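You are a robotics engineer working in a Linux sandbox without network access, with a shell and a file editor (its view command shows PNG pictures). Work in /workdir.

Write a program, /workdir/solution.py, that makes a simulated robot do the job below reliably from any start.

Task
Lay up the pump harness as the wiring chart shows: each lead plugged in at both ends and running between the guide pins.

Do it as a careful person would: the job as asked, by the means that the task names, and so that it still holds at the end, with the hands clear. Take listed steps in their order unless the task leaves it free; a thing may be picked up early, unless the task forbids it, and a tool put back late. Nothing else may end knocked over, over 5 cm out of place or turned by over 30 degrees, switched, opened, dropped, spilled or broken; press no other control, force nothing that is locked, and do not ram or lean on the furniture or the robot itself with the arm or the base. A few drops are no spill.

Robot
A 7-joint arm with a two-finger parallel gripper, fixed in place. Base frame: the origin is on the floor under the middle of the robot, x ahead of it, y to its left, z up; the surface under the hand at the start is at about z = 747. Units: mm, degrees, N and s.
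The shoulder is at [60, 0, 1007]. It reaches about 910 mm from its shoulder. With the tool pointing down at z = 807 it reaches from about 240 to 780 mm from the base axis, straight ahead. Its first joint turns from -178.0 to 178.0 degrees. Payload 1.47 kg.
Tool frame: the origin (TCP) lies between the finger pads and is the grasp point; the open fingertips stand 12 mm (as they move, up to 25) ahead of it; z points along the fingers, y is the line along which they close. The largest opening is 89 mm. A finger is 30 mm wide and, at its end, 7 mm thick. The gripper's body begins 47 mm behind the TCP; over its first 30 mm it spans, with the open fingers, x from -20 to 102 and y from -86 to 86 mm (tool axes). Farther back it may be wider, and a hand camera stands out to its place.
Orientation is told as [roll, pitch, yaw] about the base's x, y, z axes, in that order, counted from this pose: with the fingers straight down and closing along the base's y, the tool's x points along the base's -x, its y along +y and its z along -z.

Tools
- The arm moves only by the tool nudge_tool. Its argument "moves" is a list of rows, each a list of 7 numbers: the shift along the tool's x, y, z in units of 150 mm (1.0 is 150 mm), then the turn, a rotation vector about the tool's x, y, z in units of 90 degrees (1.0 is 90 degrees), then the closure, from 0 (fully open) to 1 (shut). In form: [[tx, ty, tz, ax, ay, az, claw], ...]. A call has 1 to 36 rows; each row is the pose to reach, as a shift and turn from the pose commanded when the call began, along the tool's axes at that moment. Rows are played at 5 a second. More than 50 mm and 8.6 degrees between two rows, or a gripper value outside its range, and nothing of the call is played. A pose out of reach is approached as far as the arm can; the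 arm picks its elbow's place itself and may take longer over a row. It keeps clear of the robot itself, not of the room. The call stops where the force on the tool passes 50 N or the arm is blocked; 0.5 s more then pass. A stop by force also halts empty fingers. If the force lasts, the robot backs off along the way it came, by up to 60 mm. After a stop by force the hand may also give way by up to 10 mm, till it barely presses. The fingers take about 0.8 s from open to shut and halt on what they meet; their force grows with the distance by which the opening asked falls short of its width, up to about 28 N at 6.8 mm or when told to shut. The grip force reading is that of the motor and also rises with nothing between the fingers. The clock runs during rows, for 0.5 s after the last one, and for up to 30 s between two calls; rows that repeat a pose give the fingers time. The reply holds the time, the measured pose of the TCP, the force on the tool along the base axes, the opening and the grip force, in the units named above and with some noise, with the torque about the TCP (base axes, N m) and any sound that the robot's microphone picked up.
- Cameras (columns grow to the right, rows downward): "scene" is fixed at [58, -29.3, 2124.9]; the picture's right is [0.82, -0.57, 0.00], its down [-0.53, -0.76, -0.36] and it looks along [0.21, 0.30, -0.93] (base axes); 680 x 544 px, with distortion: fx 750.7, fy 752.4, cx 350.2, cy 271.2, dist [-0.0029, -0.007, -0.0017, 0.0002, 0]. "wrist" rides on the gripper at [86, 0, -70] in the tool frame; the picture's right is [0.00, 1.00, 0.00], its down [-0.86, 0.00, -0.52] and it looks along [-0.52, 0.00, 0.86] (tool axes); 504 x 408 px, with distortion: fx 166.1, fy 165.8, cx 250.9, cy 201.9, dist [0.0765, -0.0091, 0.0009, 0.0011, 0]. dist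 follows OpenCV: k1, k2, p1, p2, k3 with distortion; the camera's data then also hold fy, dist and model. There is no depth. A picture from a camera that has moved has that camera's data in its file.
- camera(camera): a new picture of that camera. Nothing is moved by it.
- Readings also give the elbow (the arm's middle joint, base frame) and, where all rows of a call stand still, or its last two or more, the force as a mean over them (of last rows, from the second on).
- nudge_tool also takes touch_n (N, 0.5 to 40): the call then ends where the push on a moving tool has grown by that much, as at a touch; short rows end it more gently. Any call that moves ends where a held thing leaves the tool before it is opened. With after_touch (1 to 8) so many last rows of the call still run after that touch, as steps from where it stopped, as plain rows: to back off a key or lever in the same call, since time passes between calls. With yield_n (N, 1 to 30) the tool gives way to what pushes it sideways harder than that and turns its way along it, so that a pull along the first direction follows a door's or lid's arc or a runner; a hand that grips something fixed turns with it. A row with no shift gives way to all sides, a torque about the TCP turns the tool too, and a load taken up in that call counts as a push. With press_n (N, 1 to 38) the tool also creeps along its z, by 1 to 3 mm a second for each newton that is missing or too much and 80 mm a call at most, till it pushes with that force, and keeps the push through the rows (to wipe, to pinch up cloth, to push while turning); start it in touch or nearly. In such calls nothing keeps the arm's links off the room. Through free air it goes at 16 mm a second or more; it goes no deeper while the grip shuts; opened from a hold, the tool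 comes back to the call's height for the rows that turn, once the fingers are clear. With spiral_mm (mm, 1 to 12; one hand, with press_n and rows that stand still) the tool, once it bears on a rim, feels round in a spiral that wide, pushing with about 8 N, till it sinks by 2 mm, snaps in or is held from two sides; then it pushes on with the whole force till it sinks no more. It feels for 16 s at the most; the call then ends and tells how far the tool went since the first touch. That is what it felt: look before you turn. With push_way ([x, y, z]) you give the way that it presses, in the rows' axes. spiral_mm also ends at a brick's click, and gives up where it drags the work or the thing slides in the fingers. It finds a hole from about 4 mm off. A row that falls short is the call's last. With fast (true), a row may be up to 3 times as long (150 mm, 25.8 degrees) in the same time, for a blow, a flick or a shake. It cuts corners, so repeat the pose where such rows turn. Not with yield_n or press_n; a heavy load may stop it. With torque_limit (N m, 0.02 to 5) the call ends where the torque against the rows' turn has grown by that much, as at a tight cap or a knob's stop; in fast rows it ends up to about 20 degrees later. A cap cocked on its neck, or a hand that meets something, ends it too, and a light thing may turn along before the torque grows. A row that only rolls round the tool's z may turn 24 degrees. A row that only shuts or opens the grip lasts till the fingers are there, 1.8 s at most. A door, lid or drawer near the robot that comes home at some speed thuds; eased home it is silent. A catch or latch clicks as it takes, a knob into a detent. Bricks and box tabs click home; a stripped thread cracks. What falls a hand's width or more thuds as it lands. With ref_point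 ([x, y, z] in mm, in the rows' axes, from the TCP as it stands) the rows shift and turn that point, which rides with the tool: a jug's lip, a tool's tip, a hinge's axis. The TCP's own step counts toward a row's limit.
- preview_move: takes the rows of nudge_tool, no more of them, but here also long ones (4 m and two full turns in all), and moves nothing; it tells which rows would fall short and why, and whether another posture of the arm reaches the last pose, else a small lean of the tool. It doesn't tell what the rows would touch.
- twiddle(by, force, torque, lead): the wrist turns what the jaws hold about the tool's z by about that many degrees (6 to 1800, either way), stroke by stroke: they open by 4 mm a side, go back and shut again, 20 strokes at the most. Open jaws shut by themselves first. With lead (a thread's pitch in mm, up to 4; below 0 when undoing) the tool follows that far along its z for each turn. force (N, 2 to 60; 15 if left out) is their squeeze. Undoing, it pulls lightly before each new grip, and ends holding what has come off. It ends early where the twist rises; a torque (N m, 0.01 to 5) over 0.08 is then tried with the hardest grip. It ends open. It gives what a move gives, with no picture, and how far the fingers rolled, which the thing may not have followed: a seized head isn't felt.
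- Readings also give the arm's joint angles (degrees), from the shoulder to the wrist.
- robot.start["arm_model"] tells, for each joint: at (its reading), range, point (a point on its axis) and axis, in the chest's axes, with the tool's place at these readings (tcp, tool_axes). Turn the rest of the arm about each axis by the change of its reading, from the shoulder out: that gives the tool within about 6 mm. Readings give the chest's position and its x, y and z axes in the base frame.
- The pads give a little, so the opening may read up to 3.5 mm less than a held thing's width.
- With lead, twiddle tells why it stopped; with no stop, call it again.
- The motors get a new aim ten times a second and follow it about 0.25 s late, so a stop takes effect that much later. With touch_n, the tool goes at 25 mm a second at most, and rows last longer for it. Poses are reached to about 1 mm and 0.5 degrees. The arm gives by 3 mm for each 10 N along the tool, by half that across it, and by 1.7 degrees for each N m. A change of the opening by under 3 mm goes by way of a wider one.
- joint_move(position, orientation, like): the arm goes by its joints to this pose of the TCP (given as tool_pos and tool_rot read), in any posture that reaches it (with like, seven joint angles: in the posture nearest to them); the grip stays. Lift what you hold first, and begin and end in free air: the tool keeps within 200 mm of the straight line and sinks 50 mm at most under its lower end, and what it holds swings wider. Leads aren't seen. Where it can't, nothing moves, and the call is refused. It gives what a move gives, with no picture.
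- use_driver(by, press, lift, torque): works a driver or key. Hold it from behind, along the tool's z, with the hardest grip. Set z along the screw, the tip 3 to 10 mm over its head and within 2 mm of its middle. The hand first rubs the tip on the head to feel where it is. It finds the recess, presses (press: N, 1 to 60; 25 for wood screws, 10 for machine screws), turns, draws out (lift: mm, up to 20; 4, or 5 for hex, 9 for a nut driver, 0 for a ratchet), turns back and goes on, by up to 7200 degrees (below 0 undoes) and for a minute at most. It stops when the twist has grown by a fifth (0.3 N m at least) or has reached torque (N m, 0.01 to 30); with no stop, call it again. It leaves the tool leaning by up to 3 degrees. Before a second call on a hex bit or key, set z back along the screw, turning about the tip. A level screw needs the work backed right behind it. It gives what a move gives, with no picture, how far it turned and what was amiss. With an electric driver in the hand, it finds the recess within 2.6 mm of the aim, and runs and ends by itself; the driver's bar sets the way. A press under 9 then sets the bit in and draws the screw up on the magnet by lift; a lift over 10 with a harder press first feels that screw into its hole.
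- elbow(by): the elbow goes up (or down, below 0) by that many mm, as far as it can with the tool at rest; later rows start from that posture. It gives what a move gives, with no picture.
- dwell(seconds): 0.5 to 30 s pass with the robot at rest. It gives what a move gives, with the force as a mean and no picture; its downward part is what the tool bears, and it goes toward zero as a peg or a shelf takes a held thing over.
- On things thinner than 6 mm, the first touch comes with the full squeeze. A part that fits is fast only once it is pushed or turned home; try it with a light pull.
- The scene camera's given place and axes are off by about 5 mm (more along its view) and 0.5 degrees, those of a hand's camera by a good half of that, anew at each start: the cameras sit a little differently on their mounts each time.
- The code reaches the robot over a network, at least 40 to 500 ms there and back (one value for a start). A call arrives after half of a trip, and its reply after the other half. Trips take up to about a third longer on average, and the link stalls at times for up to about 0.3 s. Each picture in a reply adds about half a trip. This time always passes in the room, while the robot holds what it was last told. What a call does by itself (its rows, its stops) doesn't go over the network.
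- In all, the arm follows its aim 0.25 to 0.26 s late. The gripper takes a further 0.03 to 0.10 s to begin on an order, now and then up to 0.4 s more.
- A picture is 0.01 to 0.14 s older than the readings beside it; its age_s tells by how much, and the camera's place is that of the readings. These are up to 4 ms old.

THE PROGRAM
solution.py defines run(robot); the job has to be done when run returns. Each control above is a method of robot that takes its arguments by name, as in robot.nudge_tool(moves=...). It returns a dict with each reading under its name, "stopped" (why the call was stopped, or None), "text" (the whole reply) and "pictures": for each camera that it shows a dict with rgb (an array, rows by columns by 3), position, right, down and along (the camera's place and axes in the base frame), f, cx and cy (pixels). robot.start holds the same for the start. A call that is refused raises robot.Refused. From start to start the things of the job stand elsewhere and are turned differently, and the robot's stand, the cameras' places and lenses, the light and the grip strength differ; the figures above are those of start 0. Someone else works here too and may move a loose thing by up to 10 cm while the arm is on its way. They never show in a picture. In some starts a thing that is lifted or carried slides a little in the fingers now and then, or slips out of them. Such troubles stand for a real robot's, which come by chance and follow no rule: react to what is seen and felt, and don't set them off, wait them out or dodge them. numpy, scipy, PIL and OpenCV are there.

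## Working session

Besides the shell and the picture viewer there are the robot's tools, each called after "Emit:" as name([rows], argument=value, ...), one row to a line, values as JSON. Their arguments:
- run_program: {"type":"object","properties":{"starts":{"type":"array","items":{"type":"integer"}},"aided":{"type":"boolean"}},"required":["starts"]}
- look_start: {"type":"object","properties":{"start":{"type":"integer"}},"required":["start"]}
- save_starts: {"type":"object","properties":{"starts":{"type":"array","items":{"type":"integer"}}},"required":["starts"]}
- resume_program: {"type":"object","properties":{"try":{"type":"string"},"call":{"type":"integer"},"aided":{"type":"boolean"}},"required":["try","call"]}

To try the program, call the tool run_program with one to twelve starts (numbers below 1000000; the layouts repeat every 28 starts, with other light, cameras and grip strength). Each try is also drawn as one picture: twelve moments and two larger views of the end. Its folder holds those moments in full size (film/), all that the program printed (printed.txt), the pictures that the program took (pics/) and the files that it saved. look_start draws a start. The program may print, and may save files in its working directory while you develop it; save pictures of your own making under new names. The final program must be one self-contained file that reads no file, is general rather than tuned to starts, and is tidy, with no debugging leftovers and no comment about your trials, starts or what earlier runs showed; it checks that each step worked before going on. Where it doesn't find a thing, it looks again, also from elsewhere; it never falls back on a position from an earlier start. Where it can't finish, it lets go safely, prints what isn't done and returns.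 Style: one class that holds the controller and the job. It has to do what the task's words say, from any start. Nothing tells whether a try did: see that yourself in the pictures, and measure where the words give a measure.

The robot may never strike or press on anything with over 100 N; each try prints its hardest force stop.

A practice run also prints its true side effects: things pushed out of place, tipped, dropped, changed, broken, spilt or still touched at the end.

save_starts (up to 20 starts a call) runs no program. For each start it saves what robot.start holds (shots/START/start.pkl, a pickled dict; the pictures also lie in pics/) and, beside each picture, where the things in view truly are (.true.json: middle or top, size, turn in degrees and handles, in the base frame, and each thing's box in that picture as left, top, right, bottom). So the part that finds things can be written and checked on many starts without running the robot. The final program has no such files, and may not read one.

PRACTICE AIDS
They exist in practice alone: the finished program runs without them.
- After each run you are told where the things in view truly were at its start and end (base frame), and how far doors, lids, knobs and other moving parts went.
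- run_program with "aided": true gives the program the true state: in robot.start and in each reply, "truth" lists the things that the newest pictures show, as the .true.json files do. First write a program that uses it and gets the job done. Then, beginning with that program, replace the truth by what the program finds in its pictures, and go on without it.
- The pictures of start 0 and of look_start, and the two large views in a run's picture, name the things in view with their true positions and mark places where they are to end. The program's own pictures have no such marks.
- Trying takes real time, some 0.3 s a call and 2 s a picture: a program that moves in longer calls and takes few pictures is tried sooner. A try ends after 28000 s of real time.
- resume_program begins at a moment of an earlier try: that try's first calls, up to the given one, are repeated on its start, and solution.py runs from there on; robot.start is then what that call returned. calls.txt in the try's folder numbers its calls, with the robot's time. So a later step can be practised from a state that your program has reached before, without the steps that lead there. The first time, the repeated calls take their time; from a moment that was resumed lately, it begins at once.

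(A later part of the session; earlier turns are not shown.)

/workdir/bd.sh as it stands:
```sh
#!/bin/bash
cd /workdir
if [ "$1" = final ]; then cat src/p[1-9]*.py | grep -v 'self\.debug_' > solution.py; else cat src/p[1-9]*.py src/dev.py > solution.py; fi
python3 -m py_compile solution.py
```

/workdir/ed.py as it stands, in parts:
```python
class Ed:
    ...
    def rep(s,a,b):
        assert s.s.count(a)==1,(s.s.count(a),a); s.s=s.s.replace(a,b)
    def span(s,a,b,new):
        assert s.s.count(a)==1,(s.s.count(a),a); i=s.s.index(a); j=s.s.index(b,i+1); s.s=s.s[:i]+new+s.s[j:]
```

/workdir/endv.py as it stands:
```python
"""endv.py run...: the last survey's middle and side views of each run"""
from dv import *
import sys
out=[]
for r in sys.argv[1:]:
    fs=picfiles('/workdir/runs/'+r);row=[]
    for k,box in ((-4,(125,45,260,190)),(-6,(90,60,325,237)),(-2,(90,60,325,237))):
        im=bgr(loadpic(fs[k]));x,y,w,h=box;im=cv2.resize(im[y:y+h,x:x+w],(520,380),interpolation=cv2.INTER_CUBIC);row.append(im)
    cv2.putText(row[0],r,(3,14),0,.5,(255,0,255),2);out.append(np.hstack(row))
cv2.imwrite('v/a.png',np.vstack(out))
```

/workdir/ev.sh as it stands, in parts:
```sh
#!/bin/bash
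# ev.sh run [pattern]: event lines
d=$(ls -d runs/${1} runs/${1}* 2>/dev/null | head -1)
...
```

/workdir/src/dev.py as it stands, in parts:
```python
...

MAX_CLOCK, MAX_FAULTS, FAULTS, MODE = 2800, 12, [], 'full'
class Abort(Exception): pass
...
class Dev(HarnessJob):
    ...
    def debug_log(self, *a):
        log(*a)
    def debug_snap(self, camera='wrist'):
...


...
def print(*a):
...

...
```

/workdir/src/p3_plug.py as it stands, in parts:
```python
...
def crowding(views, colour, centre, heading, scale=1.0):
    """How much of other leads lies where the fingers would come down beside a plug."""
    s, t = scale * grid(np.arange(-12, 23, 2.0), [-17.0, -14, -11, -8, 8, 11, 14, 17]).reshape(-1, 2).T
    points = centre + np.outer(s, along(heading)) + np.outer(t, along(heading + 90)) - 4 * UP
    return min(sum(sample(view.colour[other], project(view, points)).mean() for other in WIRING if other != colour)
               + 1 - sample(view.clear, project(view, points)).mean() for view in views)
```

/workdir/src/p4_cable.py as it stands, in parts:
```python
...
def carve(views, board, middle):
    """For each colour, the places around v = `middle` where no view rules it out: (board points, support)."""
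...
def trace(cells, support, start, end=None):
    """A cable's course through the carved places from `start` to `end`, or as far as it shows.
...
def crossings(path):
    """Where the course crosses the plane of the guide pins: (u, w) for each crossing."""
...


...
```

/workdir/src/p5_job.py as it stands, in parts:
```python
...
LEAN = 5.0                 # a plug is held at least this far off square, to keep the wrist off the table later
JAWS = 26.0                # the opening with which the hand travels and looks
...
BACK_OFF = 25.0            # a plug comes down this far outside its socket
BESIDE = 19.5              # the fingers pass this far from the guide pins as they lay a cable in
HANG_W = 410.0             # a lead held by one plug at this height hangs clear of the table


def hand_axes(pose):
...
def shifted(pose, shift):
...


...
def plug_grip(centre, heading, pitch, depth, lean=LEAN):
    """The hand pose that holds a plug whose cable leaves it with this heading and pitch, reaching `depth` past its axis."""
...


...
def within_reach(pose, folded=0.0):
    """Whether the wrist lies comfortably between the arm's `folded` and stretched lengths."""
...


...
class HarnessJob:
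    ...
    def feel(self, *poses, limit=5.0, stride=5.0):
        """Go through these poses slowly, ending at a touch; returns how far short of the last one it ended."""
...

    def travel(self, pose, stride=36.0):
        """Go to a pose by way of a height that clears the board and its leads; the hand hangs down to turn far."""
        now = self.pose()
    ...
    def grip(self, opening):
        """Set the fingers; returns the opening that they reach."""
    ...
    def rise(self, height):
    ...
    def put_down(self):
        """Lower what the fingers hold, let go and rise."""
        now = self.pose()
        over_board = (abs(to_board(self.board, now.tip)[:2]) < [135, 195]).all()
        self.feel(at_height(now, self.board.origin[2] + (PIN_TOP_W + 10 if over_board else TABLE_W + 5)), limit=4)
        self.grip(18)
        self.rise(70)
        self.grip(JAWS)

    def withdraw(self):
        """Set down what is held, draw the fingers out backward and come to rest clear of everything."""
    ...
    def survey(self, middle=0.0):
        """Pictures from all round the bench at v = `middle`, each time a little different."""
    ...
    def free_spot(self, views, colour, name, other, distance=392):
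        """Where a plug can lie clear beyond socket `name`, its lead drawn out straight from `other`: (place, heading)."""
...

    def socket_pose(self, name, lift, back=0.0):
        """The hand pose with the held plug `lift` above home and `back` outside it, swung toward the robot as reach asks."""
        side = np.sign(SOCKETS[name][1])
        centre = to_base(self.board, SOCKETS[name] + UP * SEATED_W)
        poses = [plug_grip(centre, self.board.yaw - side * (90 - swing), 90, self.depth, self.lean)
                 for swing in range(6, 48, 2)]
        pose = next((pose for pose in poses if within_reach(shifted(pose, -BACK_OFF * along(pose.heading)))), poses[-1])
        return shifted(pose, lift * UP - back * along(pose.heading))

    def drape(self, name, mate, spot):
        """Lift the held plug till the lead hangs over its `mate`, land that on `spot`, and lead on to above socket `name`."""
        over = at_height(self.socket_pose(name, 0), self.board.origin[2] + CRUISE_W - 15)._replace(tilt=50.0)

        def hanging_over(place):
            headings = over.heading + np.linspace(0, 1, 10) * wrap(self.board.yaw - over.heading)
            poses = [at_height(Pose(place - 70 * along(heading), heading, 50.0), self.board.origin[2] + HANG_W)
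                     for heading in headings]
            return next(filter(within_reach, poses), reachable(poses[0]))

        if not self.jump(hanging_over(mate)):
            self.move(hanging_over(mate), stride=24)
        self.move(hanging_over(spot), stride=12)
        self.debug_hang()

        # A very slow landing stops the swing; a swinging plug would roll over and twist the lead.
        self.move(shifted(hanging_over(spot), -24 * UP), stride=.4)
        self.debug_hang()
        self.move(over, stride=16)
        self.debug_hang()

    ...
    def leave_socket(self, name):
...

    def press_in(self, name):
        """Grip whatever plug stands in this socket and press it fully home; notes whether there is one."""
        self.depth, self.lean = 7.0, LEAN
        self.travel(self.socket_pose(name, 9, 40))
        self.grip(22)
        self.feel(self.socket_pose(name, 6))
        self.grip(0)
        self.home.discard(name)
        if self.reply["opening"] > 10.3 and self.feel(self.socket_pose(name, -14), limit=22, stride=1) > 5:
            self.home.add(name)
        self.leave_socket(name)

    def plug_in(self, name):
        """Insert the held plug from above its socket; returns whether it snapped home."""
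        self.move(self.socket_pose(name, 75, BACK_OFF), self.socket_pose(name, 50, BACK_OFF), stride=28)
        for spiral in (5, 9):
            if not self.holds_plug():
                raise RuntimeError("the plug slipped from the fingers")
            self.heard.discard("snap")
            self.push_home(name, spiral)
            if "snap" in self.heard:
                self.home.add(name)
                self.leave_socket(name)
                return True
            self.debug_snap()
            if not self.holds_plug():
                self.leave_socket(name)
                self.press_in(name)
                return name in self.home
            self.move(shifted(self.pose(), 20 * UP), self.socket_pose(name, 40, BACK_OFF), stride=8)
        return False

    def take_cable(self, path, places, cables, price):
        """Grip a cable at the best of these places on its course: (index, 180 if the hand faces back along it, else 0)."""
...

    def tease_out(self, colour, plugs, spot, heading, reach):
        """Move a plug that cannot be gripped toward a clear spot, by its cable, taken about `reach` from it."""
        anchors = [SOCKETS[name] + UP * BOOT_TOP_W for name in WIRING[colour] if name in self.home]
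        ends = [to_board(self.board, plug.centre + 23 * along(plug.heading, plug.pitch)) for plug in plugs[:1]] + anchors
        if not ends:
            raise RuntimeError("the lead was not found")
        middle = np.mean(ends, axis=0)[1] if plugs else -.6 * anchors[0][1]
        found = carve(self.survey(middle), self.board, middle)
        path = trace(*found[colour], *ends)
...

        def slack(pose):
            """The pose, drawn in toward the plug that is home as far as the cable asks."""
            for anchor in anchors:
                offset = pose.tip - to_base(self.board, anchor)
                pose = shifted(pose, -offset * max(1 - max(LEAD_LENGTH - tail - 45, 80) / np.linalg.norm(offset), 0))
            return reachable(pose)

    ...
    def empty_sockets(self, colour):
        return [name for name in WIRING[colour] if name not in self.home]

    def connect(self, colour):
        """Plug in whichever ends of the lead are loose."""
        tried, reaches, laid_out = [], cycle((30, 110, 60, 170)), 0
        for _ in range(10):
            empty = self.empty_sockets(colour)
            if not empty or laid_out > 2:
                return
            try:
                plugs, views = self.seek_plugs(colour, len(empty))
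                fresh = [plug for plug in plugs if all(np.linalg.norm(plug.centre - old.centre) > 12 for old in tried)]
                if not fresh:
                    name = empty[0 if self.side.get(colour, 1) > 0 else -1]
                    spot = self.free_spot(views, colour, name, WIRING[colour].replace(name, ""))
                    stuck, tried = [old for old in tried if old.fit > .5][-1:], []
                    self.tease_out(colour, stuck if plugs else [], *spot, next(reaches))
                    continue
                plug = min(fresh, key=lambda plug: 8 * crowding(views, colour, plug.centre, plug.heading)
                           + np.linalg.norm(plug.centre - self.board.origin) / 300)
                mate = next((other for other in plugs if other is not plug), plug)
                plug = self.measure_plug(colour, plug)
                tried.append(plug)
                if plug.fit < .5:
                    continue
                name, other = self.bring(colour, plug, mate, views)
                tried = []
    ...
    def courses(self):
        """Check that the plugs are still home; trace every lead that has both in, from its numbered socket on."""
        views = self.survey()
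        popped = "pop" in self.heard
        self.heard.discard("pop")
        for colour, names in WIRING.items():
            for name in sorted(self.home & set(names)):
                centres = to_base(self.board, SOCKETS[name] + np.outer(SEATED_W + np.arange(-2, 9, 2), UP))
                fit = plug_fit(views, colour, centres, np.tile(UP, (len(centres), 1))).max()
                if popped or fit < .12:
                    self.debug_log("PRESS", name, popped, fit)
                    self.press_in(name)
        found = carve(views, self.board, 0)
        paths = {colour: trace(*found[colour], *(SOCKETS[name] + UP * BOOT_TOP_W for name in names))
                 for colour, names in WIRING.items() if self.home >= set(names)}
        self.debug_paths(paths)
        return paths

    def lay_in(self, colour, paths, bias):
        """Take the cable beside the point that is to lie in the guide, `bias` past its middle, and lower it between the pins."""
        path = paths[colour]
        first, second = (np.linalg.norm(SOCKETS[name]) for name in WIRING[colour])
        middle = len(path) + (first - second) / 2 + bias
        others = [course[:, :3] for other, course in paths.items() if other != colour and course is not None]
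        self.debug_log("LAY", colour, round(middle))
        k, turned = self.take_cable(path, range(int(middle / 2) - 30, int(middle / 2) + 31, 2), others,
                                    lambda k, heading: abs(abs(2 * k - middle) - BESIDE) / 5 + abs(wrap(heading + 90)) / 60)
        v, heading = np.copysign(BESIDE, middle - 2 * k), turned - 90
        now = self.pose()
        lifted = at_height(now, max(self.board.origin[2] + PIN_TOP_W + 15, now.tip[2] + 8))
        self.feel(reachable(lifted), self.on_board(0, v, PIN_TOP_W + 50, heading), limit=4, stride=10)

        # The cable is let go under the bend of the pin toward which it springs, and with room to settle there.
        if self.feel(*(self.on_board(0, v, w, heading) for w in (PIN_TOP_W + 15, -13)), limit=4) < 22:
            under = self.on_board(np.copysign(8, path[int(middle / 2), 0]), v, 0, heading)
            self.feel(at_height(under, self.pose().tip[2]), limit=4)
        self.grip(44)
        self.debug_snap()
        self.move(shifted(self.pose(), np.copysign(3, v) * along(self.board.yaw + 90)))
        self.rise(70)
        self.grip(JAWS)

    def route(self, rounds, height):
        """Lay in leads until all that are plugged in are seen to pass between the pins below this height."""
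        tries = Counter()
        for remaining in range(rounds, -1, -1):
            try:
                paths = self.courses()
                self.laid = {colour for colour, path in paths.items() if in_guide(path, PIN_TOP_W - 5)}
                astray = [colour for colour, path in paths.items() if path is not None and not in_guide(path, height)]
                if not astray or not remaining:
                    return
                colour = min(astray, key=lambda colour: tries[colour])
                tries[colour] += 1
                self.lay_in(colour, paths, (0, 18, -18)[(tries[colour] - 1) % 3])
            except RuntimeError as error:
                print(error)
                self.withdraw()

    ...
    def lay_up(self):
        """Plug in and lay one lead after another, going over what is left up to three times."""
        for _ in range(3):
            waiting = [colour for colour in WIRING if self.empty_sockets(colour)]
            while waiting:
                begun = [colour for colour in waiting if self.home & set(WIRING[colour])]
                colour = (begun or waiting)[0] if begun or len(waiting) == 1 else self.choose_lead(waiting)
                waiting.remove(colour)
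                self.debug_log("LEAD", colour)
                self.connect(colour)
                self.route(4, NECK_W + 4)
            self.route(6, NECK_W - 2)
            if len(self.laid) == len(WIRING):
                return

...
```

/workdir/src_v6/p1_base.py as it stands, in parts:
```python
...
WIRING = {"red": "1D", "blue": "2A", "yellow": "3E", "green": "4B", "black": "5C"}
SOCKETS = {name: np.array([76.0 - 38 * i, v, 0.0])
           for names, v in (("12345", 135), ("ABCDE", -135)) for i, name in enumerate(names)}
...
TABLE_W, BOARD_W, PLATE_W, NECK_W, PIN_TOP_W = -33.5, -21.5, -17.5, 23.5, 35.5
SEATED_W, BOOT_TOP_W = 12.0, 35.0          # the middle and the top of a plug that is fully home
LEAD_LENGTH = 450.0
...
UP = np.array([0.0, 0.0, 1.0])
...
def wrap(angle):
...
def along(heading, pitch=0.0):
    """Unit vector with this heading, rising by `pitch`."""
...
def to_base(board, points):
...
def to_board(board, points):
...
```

```bash
cd /workdir; cp -r src src_v7; cat > /tmp/e.py <<'EOF'
from ed import Ed
with Ed('p5_job.py') as e:
    e.rep('''HANG_W = 410.0             # a lead held by one plug at this height hangs clear of the table
''', '''HANG_W = 410.0             # a lead held by one plug at this height hangs clear of the table
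PATIENCE = 3600.0          # no further lead is begun after this many seconds
''')
    e.span('    def socket_pose(', '    def drape(', '''    def socket_pose(self, name, lift, back=0.0, swing=6):
        """The hand pose with the held plug `lift` above home and `back` outside it, swung toward the robot as reach asks."""
        side = np.sign(SOCKETS[name][1])
        centre = to_base(self.board, SOCKETS[name] + UP * SEATED_W)
        poses = [plug_grip(centre, self.board.yaw - side * (90 - angle), 90, self.depth, self.lean)
                 for angle in range(swing, 48, 2)]
        pose = next((pose for pose in poses if within_reach(shifted(pose, -BACK_OFF * along(pose.heading)))), poses[-1])
        return shifted(pose, lift * UP - back * along(pose.heading))

''')
    e.span('    def press_in(', '    def plug_in(', '''    def reach_socket(self, name):
        """Slide the open fingers round whatever stands in this socket; returns whether the way was free."""
        self.depth, self.lean = 7.0, LEAN
        self.travel(self.socket_pose(name, 9, 40))
        self.grip(22)
        return self.feel(self.socket_pose(name, 6)) < 4

    def press_home(self, name):
        """Shut the fingers at this socket and press down; returns whether a plug stands firmly in it."""
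        return self.grip(0) > 10.3 and self.feel(self.socket_pose(name, -14), limit=22, stride=1) > 5

    def press_in(self, name, seen):
        """Press the plug in this socket fully home and note whether there is one; if out of touch, go by what was `seen`."""
        there = self.press_home(name) if self.reach_socket(name) else seen
        self.home = self.home | {name} if there else self.home - {name}
        self.leave_socket(name)

    def untwist(self, name, way):
        """Turn a seated plug by a third of a turn, so that its lead's arch leans toward `way` in u, and press it home."""
        if self.reach_socket(name):
            start, end = (self.socket_pose(name, 3, swing=swing) for swing in (42, 0)[::way])
            for _ in range(3):
                self.feel(start)
                self.grip(0)
                self.feel(end, limit=8)
                self.debug_log("STROKE", self.reply["opening"], self.reply["stopped"], round(self.pose().heading - end.heading))
                self.grip(18)
            self.feel(self.socket_pose(name, 6))
            if not self.press_home(name):
                self.home.discard(name)
        self.leave_socket(name)

''')
    e.rep('''                self.press_in(name)
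                return name in self.home''', '''                self.press_in(name, seen=False)
                return name in self.home''')
    e.rep('''                    self.press_in(name)
        found''', '''                    self.press_in(name, seen=fit > .12)
        found''')
    e.span('    def tease_out(', '        def slack(', '''    def take_lead(self, colour, plug, reach):
        """Grip a cable about `reach` from its loose plug, which may be unseen: (length up to the plug, how the hand faces)."""
        anchors = self.anchors(colour)
        ends = ([to_board(self.board, plug.centre + 23 * along(plug.heading, plug.pitch))] if plug else []) + anchors
        if not ends:
            raise RuntimeError("the lead was not found")
        middle = np.mean(ends, axis=0)[1] if plug else -.6 * anchors[0][1]
        found = carve(self.survey(middle), self.board, middle)
        path = trace(*found[colour], *ends)
        if path is None:
            raise RuntimeError("the cable could not be followed")
        path, hidden = (path, 0) if plug else (path[::-1], max(LEAD_LENGTH - 2 * len(path), 0))
        others = [cells[support > .8][::3] for other, (cells, support) in found.items() if other != colour]
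        self.debug_log("TEASE", reach, hidden)
        k, turned = self.take_cable(path, range(11, 110, 2), others, lambda k, _: abs(hidden + 2 * k - reach) / 8)
        return hidden + 2 * k, turned

    def set_apart(self, colour, plug, views):
        """Draw a plug sideways by its cable, away from what lies beside it."""
        self.take_lead(colour, plug, 25)
        aside = min((along(plug.heading + angle) for angle in (90, -90)),
                    key=lambda way: crowding(views, None, plug.centre + 26 * way, plug.heading))
        lifted = shifted(self.pose(), 12 * UP)
        self.feel(lifted, shifted(lifted, 45 * aside), limit=4)
        self.debug_snap()
        self.put_down()

    def tease_out(self, colour, plug, spot, heading, reach):
        """Move a plug that cannot be gripped toward a clear spot, by its cable, taken about `reach` from it."""
        tail, turned = self.take_lead(colour, plug, reach)
        anchors = self.anchors(colour)

''')
    e.rep('''        return [name for name in WIRING[colour] if name not in self.home]
''', '''        return [name for name in WIRING[colour] if name not in self.home]

    def anchors(self, colour):
        """The board points at which the cable leaves those of its plugs that are home."""
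        return [SOCKETS[name] + UP * BOOT_TOP_W for name in WIRING[colour] if name in self.home]
''')
    e.rep('''        tried, reaches, laid_out = [], cycle((30, 110, 60, 170)), 0
        for _ in range(10):''', '''        tried, reaches, laid_out, moved = [], cycle((30, 110, 60, 170)), 0, False
        for _ in range(12):''')
    e.span('''                    name = empty[0 if self.side''', '''                plug = min(fresh''', '''                    stuck, tried = next((old for old in tried[::-1] if plugs and old.fit > .5), None), []
                    if stuck and not moved:
                        moved = True
                        self.set_apart(colour, stuck, views)
                    else:
                        name = empty[0 if self.side.get(colour, 1) > 0 else -1]
                        spot = self.free_spot(views, colour, name, WIRING[colour].replace(name, ""))
                        self.tease_out(colour, stuck, *spot, next(reaches))
                    continue
''')
    e.rep('''        paths = {colour: trace(*found[colour], *(SOCKETS[name] + UP * BOOT_TOP_W for name in names))
                 for colour, names in WIRING.items() if self.home >= set(names)}''',
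 '''        paths = {colour: trace(*found[colour], *self.anchors(colour)) for colour in WIRING if not self.empty_sockets(colour)}''')
    e.rep('''        k, turned = self.take_cable(path, range(int(middle / 2) - 30, int(middle / 2) + 31, 2), others,
                                    lambda k, heading: abs(abs(2 * k - middle) - BESIDE) / 5 + abs(wrap(heading + 90)) / 60)
''', '''
        def price(k, heading):
            return abs(abs(2 * k - middle) - BESIDE) / 5 + abs(wrap(heading + 90)) / 60 + 4 * (bias * (2 * k - middle) > 0)

        k, turned = self.take_cable(path, range(int(middle / 2) - 30, int(middle / 2) + 31, 2), others, price)
''')
    e.rep('''        self.rise(70)
        self.grip(JAWS)

    def route(''', '''        self.rise(175)          # above any lead that springs up between the fingers
        self.grip(JAWS)

    def route(''')
    e.rep('''                self.lay_in(colour, paths, (0, 18, -18)[(tries[colour] - 1) % 3])
''', '''                u, w = max(crossings(paths[colour]), key=lambda crossing: crossing[1])
                if tries[colour] == 3 and w > PIN_TOP_W + 20:
                    self.untwist(min(WIRING[colour], key=lambda name: SOCKETS[name][0]), 1 if u > 0 else -1)
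                else:
                    self.lay_in(colour, paths, (0, -35, 35)[(tries[colour] - 1) % 3])
''')
    e.rep('''            while waiting:
''', '''            while waiting and self.reply["clock"] < PATIENCE:
''')
    e.rep('''            if len(self.laid) == len(WIRING):
                return''', '''            if len(self.laid) == len(WIRING) or self.reply["clock"] > PATIENCE:
                return''')
    e.rep("self.route(4, NECK_W + 4)", "self.route(5, NECK_W + 4)")
with Ed('p3_plug.py') as e:
    e.rep('"""How much of other leads lies where the fingers would come down beside a plug."""', '"""How much of the leads other than `colour` lies where the fingers would come down beside a plug."""')
with Ed('dev.py') as e:
    e.rep("2800, 12", "3000, 12")
EOF
PYTHONPATH=. python3 /tmp/e.py && ./bd.sh && timeout 300 python3 mock.py 024_start4 | tail -3
grep -n -E 'pic (11[0-9]|12[0-4]) |LEAD red' runs/031_start126/log.txt | head -20; grep -n -A3 'pic 122 ' runs/031_start126/log.txt | cut -c1-150;  grep -A14 'pic 122 ' runs/031_start126/log.txt | cut -c1-120; ls runs/031_start126/*.pkl
```

```text
not done: the green lead is not plugged into 4 and B
1 of 5 leads are plugged in and run between the guide pins
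time 2421.0000000000064
489:LEAD red
491:  . pic 110 wrist
493:  . pic 111 wrist
495:  . pic 112 wrist
499:  . pic 113 wrist
501:  . pic 114 wrist
503:  . pic 115 wrist
510:  . pic 116 wrist
515:  . pic 117 wrist
517:  . pic 118 wrist
520:  . pic 119 wrist
524:  . pic 120 wrist
526:  . pic 121 wrist
528:  . pic 122 wrist
535:  . pic 123 wrist
540:  . pic 124 wrist
528:  . pic 122 wrist
529-PLUG red fit 0.90 at [-83. 319. -26.] h 15 p -1
530-  . 468 872s nudge 2  P: [372.6, 315.5, 850.9];F: [0.4, -0.5, -1.2];mean force: [0.09, -0.1, -0.3];op: 17.7;elbow: [116.1, 50.6, 1291.8] [42, 5, 4
531-  . 469 873s nudge 3  P: [403.4, 320.1, 800.5];F: [-0.3, -0.2, -0.1];op: 17.7;elbow: [162.8, 94.3, 1269.6] [42, 18, 0, 123, 4, 44, 24]
  . pic 122 wrist
PLUG red fit 0.90 at [-83. 319. -26.] h 15 p -1
  . 468 872s nudge 2  P: [372.6, 315.5, 850.9];F: [0.4, -0.5, -1.2];mean force: [0.09, -0.1, -0.3];op: 17.7;elbow: [116.
  . 469 873s nudge 3  P: [403.4, 320.1, 800.5];F: [-0.3, -0.2, -0.1];op: 17.7;elbow: [162.8, 94.3, 1269.6] [42, 18, 0, 1
  . 470 876s nudge 7 {'touch_n': 5.0} P: [399.7, 321.6, 772.4];F: [0.9, -0.1, 2.2];op: 17.7;elbow: [175.0, 103.0, 1263.3
DEPTH 5.6 0.3 0.0 5
!! red: the fingers met something beside the plug
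  . pic 123 wrist
  . 472 880s nudge 13  P: [402.1, 324.3, 950.3];F: [-0.4, -0.4, -0.1];op: 17.7;elbow: [119.1, 51.9, 1292.5] [41, 5, 1, 1
  . 473 881s nudge 2  P: [402.2, 324.3, 950.1];F: [-0.3, 0.3, 0.6];mean force: [0.05, -0.02, -0.01];op: 25.3;elbow: [119
  . 474 883s joint 0  P: [390.0, 0.0, 1109.6];F: [1.2, 0.3, 0.2];op: 25.3;elbow: [-31.4, -0.7, 1289.1] [0, -28, 0, 120, 
  . 475 886s nudge 9  P: [357.9, 208.8, 959.6];F: [0.1, -0.2, 0.0];op: 25.3;elbow: [18.4, 11.1, 1300.7] [10, -17, 22, 13
  . pic 124 wrist
  . 477 889s nudge 6  P: [385.1, 299.5, 928.6];F: [0.0, 0.9, 0.1];op: 25.3;elbow: [42.9, 27.4, 1301.9] [10, -11, 36, 136
  . pic 125 wrist
runs/031_start126/meas019.pkl
runs/031_start126/meas025.pkl
runs/031_start126/meas052.pkl
runs/031_start126/meas058.pkl
runs/031_start126/meas085.pkl
runs/031_start126/meas091.pkl
runs/031_start126/meas115.pkl
runs/031_start126/meas122.pkl
runs/031_start126/meas139.pkl
runs/031_start126/meas145.pkl
runs/031_start126/meas174.pkl
runs/031_start126/meas180.pkl
runs/031_start126/paths032.pkl
runs/031_start126/paths040.pkl
runs/031_start126/paths065.pkl
runs/031_start126/paths073.pkl
runs/031_start126/paths098.pkl
runs/031_start126/paths106.pkl
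runs/031_start126/paths152.pkl
runs/031_start126/paths160.pkl
runs/031_start126/paths168.pkl
runs/031_start126/paths187.pkl
runs/031_start126/paths195.pkl
runs/031_start126/paths202.pkl
```

```bash
cd /workdir; grep -c 'def untwist' src/p5_job.py solution.py; sed -n 478,490p runs/031_start126/log.txt | cut -c1-150
```

```text
src/p5_job.py:1
solution.py:1
PATHS blu:454 x[[9, -13]] u2 | yel:450 x[[8, -4]] u0 | bla:460 x[[1, -10]] u0
SEAT 
  . 428 819s nudge 10  P: [337.7, 33.5, 951.9];F: [1.1, 0.4, 0.7];op: 25.8;elbow: [-96.0, 104.6, 1236.2] [-27, -48, 27, 155, 26, 68, -62]
  . 429 821s nudge 9  P: [358.3, 209.6, 958.5];F: [-1.4, 1.2, 0.6];op: 25.8;elbow: [-30.8, 143.7, 1251.3] [-41, -39, 62, 131, 36, 79, 3]
  . pic 107 wrist
  . 431 824s joint 0  P: [357.0, 208.7, 957.4];F: [-0.3, -0.3, 0.0];op: 25.8;elbow: [33.3, -13.7, 1302.9] [32, -16, 1, 134, 4, 67, 31]
  . 432 826s nudge 6  P: [383.0, 300.6, 928.8];F: [0.3, -1.0, 0.0];op: 25.8;elbow: [55.2, 14.1, 1305.5] [33, -9, 14, 136, -11, 43, 54]
  . pic 108 wrist
  . 434 828s nudge 6  P: [355.8, 390.4, 958.1];F: [1.1, 0.5, 0.2];op: 25.8;elbow: [124.3, 62.9, 1290.8] [36, 8, 16, 109, 3, 67, 50]
  . pic 109 wrist
OVER Counter() {'red': np.float64(2.650278487750743), 'green': np.float64(2.7821051531006296)}
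LEAD red
  . 436 831s nudge 2  P: [356.0, 390.1, 958.1];F: [0.5, -1.0, 0.7];mean force: [-0.22, 0.01, 0.01];op: 25.8;elbow: [124.3, 62.9, 1290.8] [36, 7, 16, 1
```

```bash
cd /workdir; cat > xb.py <<'EOF'
def experiment(j, paths):
    j.side['red'] = j.side['green'] = 1
    j.connect('red')
    j.route(5, NECK_W + 4)
    builtins.print(j.home, j.laid)
EOF
python3 rs.py 031_start126 106 5C2A3E xb.py; sed -n '430,437p' runs/031_start126/calls.txt | cut -c1-100
```

```text
430 821.6 s camera
431 824.1 s joint_move
432 826.0 s nudge_tool
433 826.1 s camera
434 828.2 s nudge_tool
435 828.4 s camera
436 831.1 s nudge_tool
437 831.3 s camera
```

Emit:
resume_program(try="031_start126", call=434)

```text
start 126: the program ran to its end; ended at 1183 s after 196 calls; force stops 0; side effects: none; picture: runs/037_start126/film.png
truly, at the start (base frame, mm): red harness lead middle [509.0, 312.0, 743.0]; red harness plug middle [392.0, 318.0, 746.0], turned -75.0 degrees; red harness plug middle [367.0, 297.0, 746.0], turned -88.0 degrees; blue harness lead middle [413.0, -283.0, 743.0]; blue harness plug middle [284.0, -249.0, 746.0], turned -95.0 degrees; blue harness plug middle [280.0, -293.0, 746.0], turned -95.0 degrees; yellow harness lead middle [491.0, -381.0, 743.0]; yellow harness plug middle [359.0, -367.0, 746.0], turned -86.0 degrees; yellow harness plug middle [361.0, -411.0, 746.0], turned -86.0 degrees; green harness lead middle [428.0, 393.0, 743.0]; green harness plug middle [301.0, 436.0, 746.0], turned -104.0 degrees; green harness plug middle [295.0, 394.0, 746.0], turned -96.0 degrees; black harness lead middle [441.0, 218.0, 743.0]; black harness plug middle [315.0, 210.0, 746.0], turned -91.0 degrees; black harness plug middle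 [315.0, 166.0, 746.0], turned -91.0 degrees; wiring chart middle [755.0, 51.0, 873.0], turned -82.0 degrees
truly, at the end (base frame, mm): red harness lead middle [495.0, 5.0, 824.0]; red harness plug middle [551.0, 135.0, 785.0], turned 140.0 degrees; red harness plug middle [437.0, -135.0, 785.0], turned -6.0 degrees; blue harness lead middle [523.0, 4.0, 810.0]; blue harness plug middle [513.0, 135.0, 785.0], turned -173.0 degrees; blue harness plug middle [551.0, -135.0, 785.0], turned 40.0 degrees; yellow harness lead middle [464.0, -6.0, 819.0]; yellow harness plug middle [475.0, 135.0, 785.0], turned -173.0 degrees; yellow harness plug middle [399.0, -135.0, 785.0], turned -50.0 degrees; green harness lead middle [428.0, 393.0, 743.0]; green harness plug middle [301.0, 436.0, 746.0], turned -104.0 degrees; green harness plug middle [295.0, 394.0, 746.0], turned -96.0 degrees; black harness lead middle [442.0, -1.0, 813.0]; black harness plug middle [399.0, 135.0, 785.0], turned 141.0 degrees; black harness plug middle [475.0, -135.0, 786.0], turned -4.0 degrees
red: the fingers met something beside the plug
red: the fingers met something beside the plug
{'E', '1', '3', '5', '2', 'A', 'C', 'D'} {'blue', 'red', 'black', 'yellow'}
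```

```bash
cd /workdir; ./ev.sh 037_start126 | head -30
cat > xb.py <<'EOF'
def experiment(j, paths):
    j.untwist('D', -1)
    j.route(5, NECK_W + 4)
    builtins.print(j.home, j.laid)
EOF
python3 rs.py 031_start126 152 5C2A3E1D xb.py
```

```text
3: PLUG red fit 0.81 at [-107 303 -26] h 7 p -0
6: PLUG red fit 0.93 at [-107 303 -27] h 6 p -1
6: DEPTH 4.1 -7.3 0.0 5
6: !! red: the fingers met something beside the plug
10: PLUG red fit 0.80 at [-107 303 -26] h 8 p 1
13: PLUG red fit 0.91 at [-84 319 -26] h 15 p 0
13: DEPTH 5.4 0.1 0.0 5
13: !! red: the fingers met something beside the plug
17: PLUG red fit 0.82 at [-107 303 -26] h 6 p 0
24: TEASE 25 0
24: GRASP 304 26 [-36.9 332 -28.5 1 ] h 15 t 0 r 0.0 cost -0.2
28: PLUG red fit 0.86 at [-108 303 -28] h 3 p -1
31: PLUG red fit 0.99 at [-108 303 -27] h 3 p -0
31: DEPTH 4.5 4.5 0.0 5
31: SPOT [ 63 273 -28]
34: PLUG red fit 0.99 at [ 57 230 -22] h -98 p 25
37: PLUG red fit 0.98 at [ 57 230 -23] h -99 p 22
37: DEPTH 7 7.0 0.0 5
44: PATHS red:448 x[[121 9]] u0 | blu:450 x[[9 -11]] u12 | yel:452 x[[8 -7]] u0 | bla:462 x[[0 -9]] u0
44: SEAT 
44: LAY red 231
44: GRASP 448 214 [117.8 -10.6 4.2 1 ] h 63 t 12 r 0.0 cost 0.7
52: PATHS red:458 x[[3 -4]] u0 | blu:452 x[[9 -13]] u20 | yel:450 x[[8 -5]] u0 | bla:468 x[[3 -11]] u0
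52: SEAT 
```

Emit:
resume_program(try="031_start126", call=599)

```text
start 126: the program ran to its end; ended at 1262 s after 73 calls; force stops 0; side effects: none; picture: runs/038_start126/film.png
truly, at the start (base frame, mm): red harness lead middle [509.0, 312.0, 743.0]; red harness plug middle [392.0, 318.0, 746.0], turned -75.0 degrees; red harness plug middle [367.0, 297.0, 746.0], turned -88.0 degrees; blue harness lead middle [413.0, -283.0, 743.0]; blue harness plug middle [284.0, -249.0, 746.0], turned -95.0 degrees; blue harness plug middle [280.0, -293.0, 746.0], turned -95.0 degrees; yellow harness lead middle [491.0, -381.0, 743.0]; yellow harness plug middle [359.0, -367.0, 746.0], turned -86.0 degrees; yellow harness plug middle [361.0, -411.0, 746.0], turned -86.0 degrees; green harness lead middle [428.0, 393.0, 743.0]; green harness plug middle [301.0, 436.0, 746.0], turned -104.0 degrees; green harness plug middle [295.0, 394.0, 746.0], turned -96.0 degrees; black harness lead middle [441.0, 218.0, 743.0]; black harness plug middle [315.0, 210.0, 746.0], turned -91.0 degrees; black harness plug middle [315.0, 166.0, 746.0], turned -91.0 degrees; wiring chart middle [755.0, 51.0, 873.0], turned -82.0 degrees
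truly, at the end (base frame, mm): red harness lead middle [503.0, -9.0, 819.0]; red harness plug middle [437.0, -135.0, 785.0], turned 59.0 degrees; red harness plug middle [551.0, 135.0, 785.0], turned 95.0 degrees; blue harness lead middle [523.0, 2.0, 811.0]; blue harness plug middle [513.0, 135.0, 785.0], turned -173.0 degrees; blue harness plug middle [551.0, -135.0, 785.0], turned 40.0 degrees; yellow harness lead middle [461.0, -7.0, 820.0]; yellow harness plug middle [475.0, 135.0, 785.0], turned -173.0 degrees; yellow harness plug middle [399.0, -135.0, 785.0], turned -50.0 degrees; green harness lead middle [428.0, 393.0, 743.0]; green harness plug middle [301.0, 436.0, 746.0], turned -104.0 degrees; green harness plug middle [295.0, 394.0, 746.0], turned -96.0 degrees; black harness lead middle [445.0, -2.0, 813.0]; black harness plug middle [399.0, 135.0, 785.0], turned 141.0 degrees; black harness plug middle [475.0, -135.0, 786.0], turned -4.0 degrees; wiring chart middle [755.0, 51.0, 873.0], turned -82.0 degrees
{'A', 'C', '2', '3', '1', 'D', '5', 'E'} {'black', 'yellow', 'red', 'blue'}
```

```bash
cd /workdir; ./ev.sh 038_start126 | head -20; ./bd.sh final; wc -l solution.py; grep -n -i -E 'debug|open\(|pickle|truth|start [0-9]|trial |run [0-9]' solution.py; python3 - <<'EOF'
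import ast, collections
src=open('/workdir/solution.py').read(); t=ast.parse(src)
loads=collections.Counter(n.id for n in ast.walk(t) if isinstance(n,ast.Name) and isinstance(n.ctx,ast.Load))
attrs=collections.Counter(n.attr for n in ast.walk(t) if isinstance(n,ast.Attribute) and isinstance(n.ctx,ast.Load))
for n in ast.walk(t):
    if isinstance(n,ast.FunctionDef):
        if not loads[n.name] and not attrs[n.name]: print('unused def',n.name)
        st={x.id for x in ast.walk(n) if isinstance(x,ast.Name) and isinstance(x.ctx,ast.Store)}|{a.arg for a in n.args.args}
        ld={x.id for x in ast.walk(n) if isinstance(x,ast.Name) and isinstance(x.ctx,ast.Load)}
        if st-ld-{'_','self'}: print(n.name,'unused',st-ld-{'_','self'})
    if isinstance(n,(ast.Import,ast.ImportFrom)):
        for a in n.names:
            if not loads[a.asname or a.name]: print('unused import',a.name)
for n in t.body:
    if isinstance(n,ast.Assign):
        for x in ast.walk(n.targets[0]):
            if isinstance(x,ast.Name) and not loads[x.id]: print('unused const',x.id)
print(max(map(len,src.split('\n'))))
EOF
grep -n '#' solution.py | grep -v -- '-----' | cut -c1-170
```

```text
: STROKE 12.1 None 0
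: STROKE 11.9 stopped in row 7: the force on the tool changed by as much as was asked; the commanded pose now lies on the row's line as far along as the tool got 11
: STROKE 12.9 None 0
7: PATHS red:460 x[[119 100]] u0 | blu:450 x[[11 -12]] u6 | yel:450 x[[7 -4]] u0 | bla:468 x[[1 -9]] u0
7: SEAT 
7: LAY red 237
7: GRASP 460 256 [119.1 -66.6 84 0.7] h 46 t 24 r 0.0 cost 6.6
15: PATHS red:460 x[[11 6]] u0 | blu:454 x[[9 -16]] u0 | yel:450 x[[7 -3]] u0 | bla:464 x[[7 -16]] u0
15: SEAT 
1322 solution.py
unused def __init__
129
21:# The wiring chart: colour of the lead, and its two sockets.
26:SOCKET_Z = 773.0           # first guess at the height of the sockets; it is measured later
28:SEATED_W, BOOT_TOP_W = 12.0, 35.0          # the middle and the top of a plug that is fully home
34:CAMERA = np.array([86.0, 0.0, -70.0])      # the hand camera, in the tool frame
35:TOOL_DOWN = np.diag([-1.0, 1.0, -1.0])     # the tool's axes at roll, pitch and yaw of zero
36:FINGERTIP = 25.0                           # how far the nearly shut fingertips lead the TCP
123:    # A black plug's glossy faces are no darker than its shadow, but the shadow keeps the table's warm tint.
483:    # Stretches that do not show are bridged, at a price.
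547:# The fingertips' place; the heading of the camera's side; the fingers' swing toward that side, and to the left.
551:WRIST = 272.0              # from the wrist's centre to the fingertips
552:FOLDED, STRETCHED = 215.0, 634.0           # the comfortable spans of upper arm and forearm
553:LEAN = 5.0                 # a plug is held at least this far off square, to keep the wrist off the table later
554:JAWS = 26.0                # the opening with which the hand travels and looks
556:BACK_OFF = 25.0            # a plug comes down this far outside its socket
557:BESIDE = 19.5              # the fingers pass this far from the guide pins as they lay a cable in
558:HANG_W = 410.0             # a lead held by one plug at this height hangs clear of the table
559:PATIENCE = 3600.0          # no further lead is begun after this many seconds
697:        self.fix = np.zeros(6)          # the measured error of the hand camera's mounting
698:        self.home = set()               # sockets into which a plug has snapped
699:        self.laid = set()               # leads last seen to run between the pins
700:        self.side = {}                  # the side of the board (+1 or -1 in v) where each lead was seen
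701:        self.depth = 0.0                # how far the fingertips reach past the axis of the held plug
702:        self.lean = LEAN                # how far off square the held plug is
703:        self.heard = set()              # "snap" as a plug goes home, "pop" as one is pulled out
704:        self.missed = []                # places where a cable could not be gripped
998:        # A very slow landing stops the swing; a swinging plug would roll over and twist the lead.
1027:        if "snap" in self.heard:        # a fresh grip lets a plug that went in askew stand straight for the last push
1216:                # A lead that lay curled is laid out straight first, so that no twist is plugged in with it.
1259:        # The cable is let go under the bend of the pin toward which it springs, and with room to settle there.
1265:        self.rise(175)          # above any lead that springs up between the fingers
```

Emit:
run_program(starts=[139,133,120,154])

```text
start 139: the program ran to its end; ended at 1417 s after 685 calls; force stops 0; side effects: none; picture: runs/039_start139/film.png
truly, at the start (base frame, mm): red harness lead middle [302.0, 601.0, 743.0]; red harness plug middle [197.0, 519.0, 746.0], turned -43.0 degrees; red harness plug middle [229.0, 489.0, 746.0], turned -43.0 degrees; blue harness lead middle [597.0, 177.0, 743.0]; blue harness plug middle [485.0, 103.0, 746.0], turned -47.0 degrees; blue harness plug middle [515.0, 71.0, 746.0], turned -47.0 degrees; yellow harness lead middle [741.0, 69.0, 743.0]; yellow harness plug middle [612.0, 33.0, 746.0], turned -65.0 degrees; yellow harness plug middle [631.0, -7.0, 746.0], turned -65.0 degrees; green harness lead middle [153.0, 646.0, 743.0]; green harness plug middle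 [56.0, 554.0, 746.0], turned -37.0 degrees; green harness plug middle [91.0, 527.0, 746.0], turned -37.0 degrees; black harness lead middle [291.0, 485.0, 756.0]; black harness plug middle [169.0, 446.0, 746.0], turned -71.0 degrees; black harness plug middle [183.0, 405.0, 746.0], turned -71.0 degrees; wiring chart middle [702.0, 471.0, 873.0], turned -53.0 degrees
truly, at the end (base frame, mm): red harness lead middle [445.0, 390.0, 815.0]; red harness plug middle [400.0, 520.0, 785.0], turned -168.0 degrees; red harness plug middle [511.0, 249.0, 785.0], turned 40.0 degrees; blue harness lead middle [475.0, 407.0, 814.0]; blue harness plug middle [373.0, 494.0, 785.0], turned -125.0 degrees; blue harness plug middle [591.0, 330.0, 785.0], turned 76.0 degrees; yellow harness lead middle [445.0, 351.0, 814.0]; yellow harness plug middle [346.0, 467.0, 785.0], turned -131.0 degrees; yellow harness plug middle [484.0, 222.0, 785.0], turned 36.0 degrees; green harness lead middle [449.0, 385.0, 823.0]; green harness plug middle [319.0, 440.0, 785.0], turned -84.0 degrees; green harness plug middle [564.0, 303.0, 785.0], turned 36.0 degrees; black harness lead middle [434.0, 358.0, 814.0]; black harness plug middle [293.0, 412.0, 786.0], turned -162.0 degrees; black harness plug middle [537.0, 276.0, 785.0], turned 39.0 degrees
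5 of 5 leads are plugged in and run between the guide pins

start 133: the program ran to its end; ended at 1287 s after 706 calls; force stops 0; side effects: none; picture: runs/039_start133/film.png
truly, at the start (base frame, mm): red harness lead middle [142.0, 683.0, 745.0]; red harness plug middle [47.0, 583.0, 746.0], turned -34.0 degrees; red harness plug middle [101.0, 557.0, 746.0], turned -31.0 degrees; blue harness lead middle [543.0, 305.0, 743.0]; blue harness plug middle [452.0, 207.0, 746.0], turned -33.0 degrees; blue harness plug middle [489.0, 183.0, 746.0], turned -33.0 degrees; yellow harness lead middle [686.0, 120.0, 743.0]; yellow harness plug middle [557.0, 83.0, 746.0], turned -64.0 degrees; yellow harness plug middle [577.0, 43.0, 746.0], turned -64.0 degrees; green harness lead middle [88.0, 642.0, 743.0]; green harness plug middle [-44.0, 622.0, 746.0], turned -66.0 degrees; green harness plug middle [-31.0, 580.0, 746.0], turned -72.0 degrees; black harness lead middle [168.0, 536.0, 743.0]; black harness plug middle [51.0, 489.0, 746.0], turned -72.0 degrees; black harness plug middle [64.0, 447.0, 746.0], turned -72.0 degrees; wiring chart middle [448.0, 670.0, 873.0], turned -28.0 degrees
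truly, at the end (base frame, mm): red harness lead middle [343.0, 423.0, 821.0]; red harness plug middle [294.0, 556.0, 785.0], turned -161.0 degrees; red harness plug middle [405.0, 284.0, 785.0], turned 40.0 degrees; blue harness lead middle [372.0, 443.0, 808.0]; blue harness plug middle [267.0, 529.0, 785.0], turned -116.0 degrees; blue harness plug middle [485.0, 365.0, 785.0], turned 86.0 degrees; yellow harness lead middle [332.0, 395.0, 826.0]; yellow harness plug middle [240.0, 502.0, 785.0], turned -125.0 degrees; yellow harness plug middle [378.0, 257.0, 785.0], turned -6.0 degrees; green harness lead middle [344.0, 423.0, 820.0]; green harness plug middle [213.0, 475.0, 785.0], turned -85.0 degrees; green harness plug middle [459.0, 337.0, 785.0], turned 41.0 degrees; black harness lead middle [309.0, 396.0, 812.0]; black harness plug middle [187.0, 448.0, 785.0], turned -174.0 degrees; black harness plug middle [431.0, 311.0, 785.0], turned 41.0 degrees
5 of 5 leads are plugged in and run between the guide pins

start 120: the program ran to its end; ended at 1274 s after 689 calls; force stops 0; side effects: none; picture: runs/039_start120/film.png
truly, at the start (base frame, mm): red harness lead middle [534.0, 207.0, 743.0]; red harness plug middle [421.0, 279.0, 746.0], turned -113.0 degrees; red harness plug middle [404.0, 238.0, 746.0], turned -113.0 degrees; blue harness lead middle [516.0, -269.0, 743.0]; blue harness plug middle [383.0, -299.0, 746.0], turned -54.0 degrees; blue harness plug middle [408.0, -335.0, 746.0], turned -54.0 degrees; yellow harness lead middle [412.0, -393.0, 743.0]; yellow harness plug middle [308.0, -309.0, 746.0], turned -119.0 degrees; yellow harness plug middle [287.0, -348.0, 746.0], turned -119.0 degrees;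 green harness lead middle [417.0, 366.0, 743.0]; green harness plug middle [294.0, 312.0, 746.0], turned -56.0 degrees; green harness plug middle [319.0, 275.0, 746.0], turned -56.0 degrees; black harness lead middle [439.0, 152.0, 752.0]; black harness plug middle [334.0, 225.0, 746.0], turned -122.0 degrees; black harness plug middle [311.0, 188.0, 746.0], turned -122.0 degrees
truly, at the end (base frame, mm): red harness lead middle [488.0, -43.0, 820.0]; red harness plug middle [551.0, 85.0, 785.0], turned 144.0 degrees; red harness plug middle [437.0, -185.0, 785.0], turned -5.0 degrees; blue harness lead middle [523.0, -56.0, 807.0]; blue harness plug middle [513.0, 85.0, 785.0], turned -175.0 degrees; blue harness plug middle [551.0, -185.0, 785.0], turned 12.0 degrees; yellow harness lead middle [464.0, -55.0, 818.0]; yellow harness plug middle [475.0, 85.0, 785.0], turned -173.0 degrees; yellow harness plug middle [399.0, -184.0, 786.0], turned 35.0 degrees; green harness lead middle [487.0, -49.0, 823.0]; green harness plug middle [437.0, 86.0, 785.0], turned -131.0 degrees; green harness plug middle [513.0, -185.0, 785.0], turned -5.0 degrees; black harness lead middle [455.0, -43.0, 801.0]; black harness plug middle [399.0, 86.0, 785.0], turned 140.0 degrees; black harness plug middle [475.0, -184.0, 785.0], turned -5.0 degrees
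5 of 5 leads are plugged in and run between the guide pins

start 154: the program ran to its end; ended at 1448 s after 730 calls; force stops 0; side effects: none; picture: runs/039_start154/film.png
truly, at the start (base frame, mm): red harness lead middle [509.0, 313.0, 743.0]; red harness plug middle [392.0, 319.0, 746.0], turned -75.0 degrees; red harness plug middle [367.0, 298.0, 746.0], turned -88.0 degrees; blue harness lead middle [413.0, -283.0, 743.0]; blue harness plug middle [284.0, -249.0, 746.0], turned -95.0 degrees; blue harness plug middle [280.0, -293.0, 746.0], turned -95.0 degrees; yellow harness lead middle [492.0, -381.0, 743.0]; yellow harness plug middle [359.0, -367.0, 746.0], turned -86.0 degrees; yellow harness plug middle [362.0, -411.0, 746.0], turned -86.0 degrees; green harness lead middle [427.0, 394.0, 743.0]; green harness plug middle [301.0, 436.0, 746.0], turned -104.0 degrees; green harness plug middle [295.0, 394.0, 746.0], turned -96.0 degrees; black harness lead middle [441.0, 218.0, 743.0]; black harness plug middle [315.0, 210.0, 746.0], turned -91.0 degrees; black harness plug middle [315.0, 166.0, 746.0], turned -91.0 degrees; wiring chart middle [755.0, 51.0, 873.0], turned -82.0 degrees
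truly, at the end (base frame, mm): red harness lead middle [473.0, 4.0, 816.0]; red harness plug middle [437.0, -135.0, 785.0], turned -5.0 degrees; red harness plug middle [551.0, 135.0, 785.0], turned -131.0 degrees; blue harness lead middle [525.0, 2.0, 809.0]; blue harness plug middle [513.0, 136.0, 785.0], turned -175.0 degrees; blue harness plug middle [551.0, -135.0, 785.0], turned 40.0 degrees; yellow harness lead middle [455.0, -11.0, 816.0]; yellow harness plug middle [475.0, 135.0, 785.0], turned -174.0 degrees; yellow harness plug middle [399.0, -135.0, 785.0], turned 44.0 degrees; green harness lead middle [483.0, 5.0, 826.0]; green harness plug middle [437.0, 135.0, 785.0], turned -130.0 degrees; green harness plug middle [513.0, -135.0, 785.0], turned -5.0 degrees; black harness lead middle [440.0, 1.0, 808.0]; black harness plug middle [399.0, 135.0, 785.0], turned 139.0 degrees; black harness plug middle [475.0, -135.0, 785.0], turned -5.0 degrees
red: the fingers met something beside the plug
5 of 5 leads are plugged in and run between the guide pins
```

```bash
cd /workdir; cp solution.py final_v1.py; python3 endv.py 039_start139 039_start133 039_start120 039_start154
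```

```text
(no output)
```

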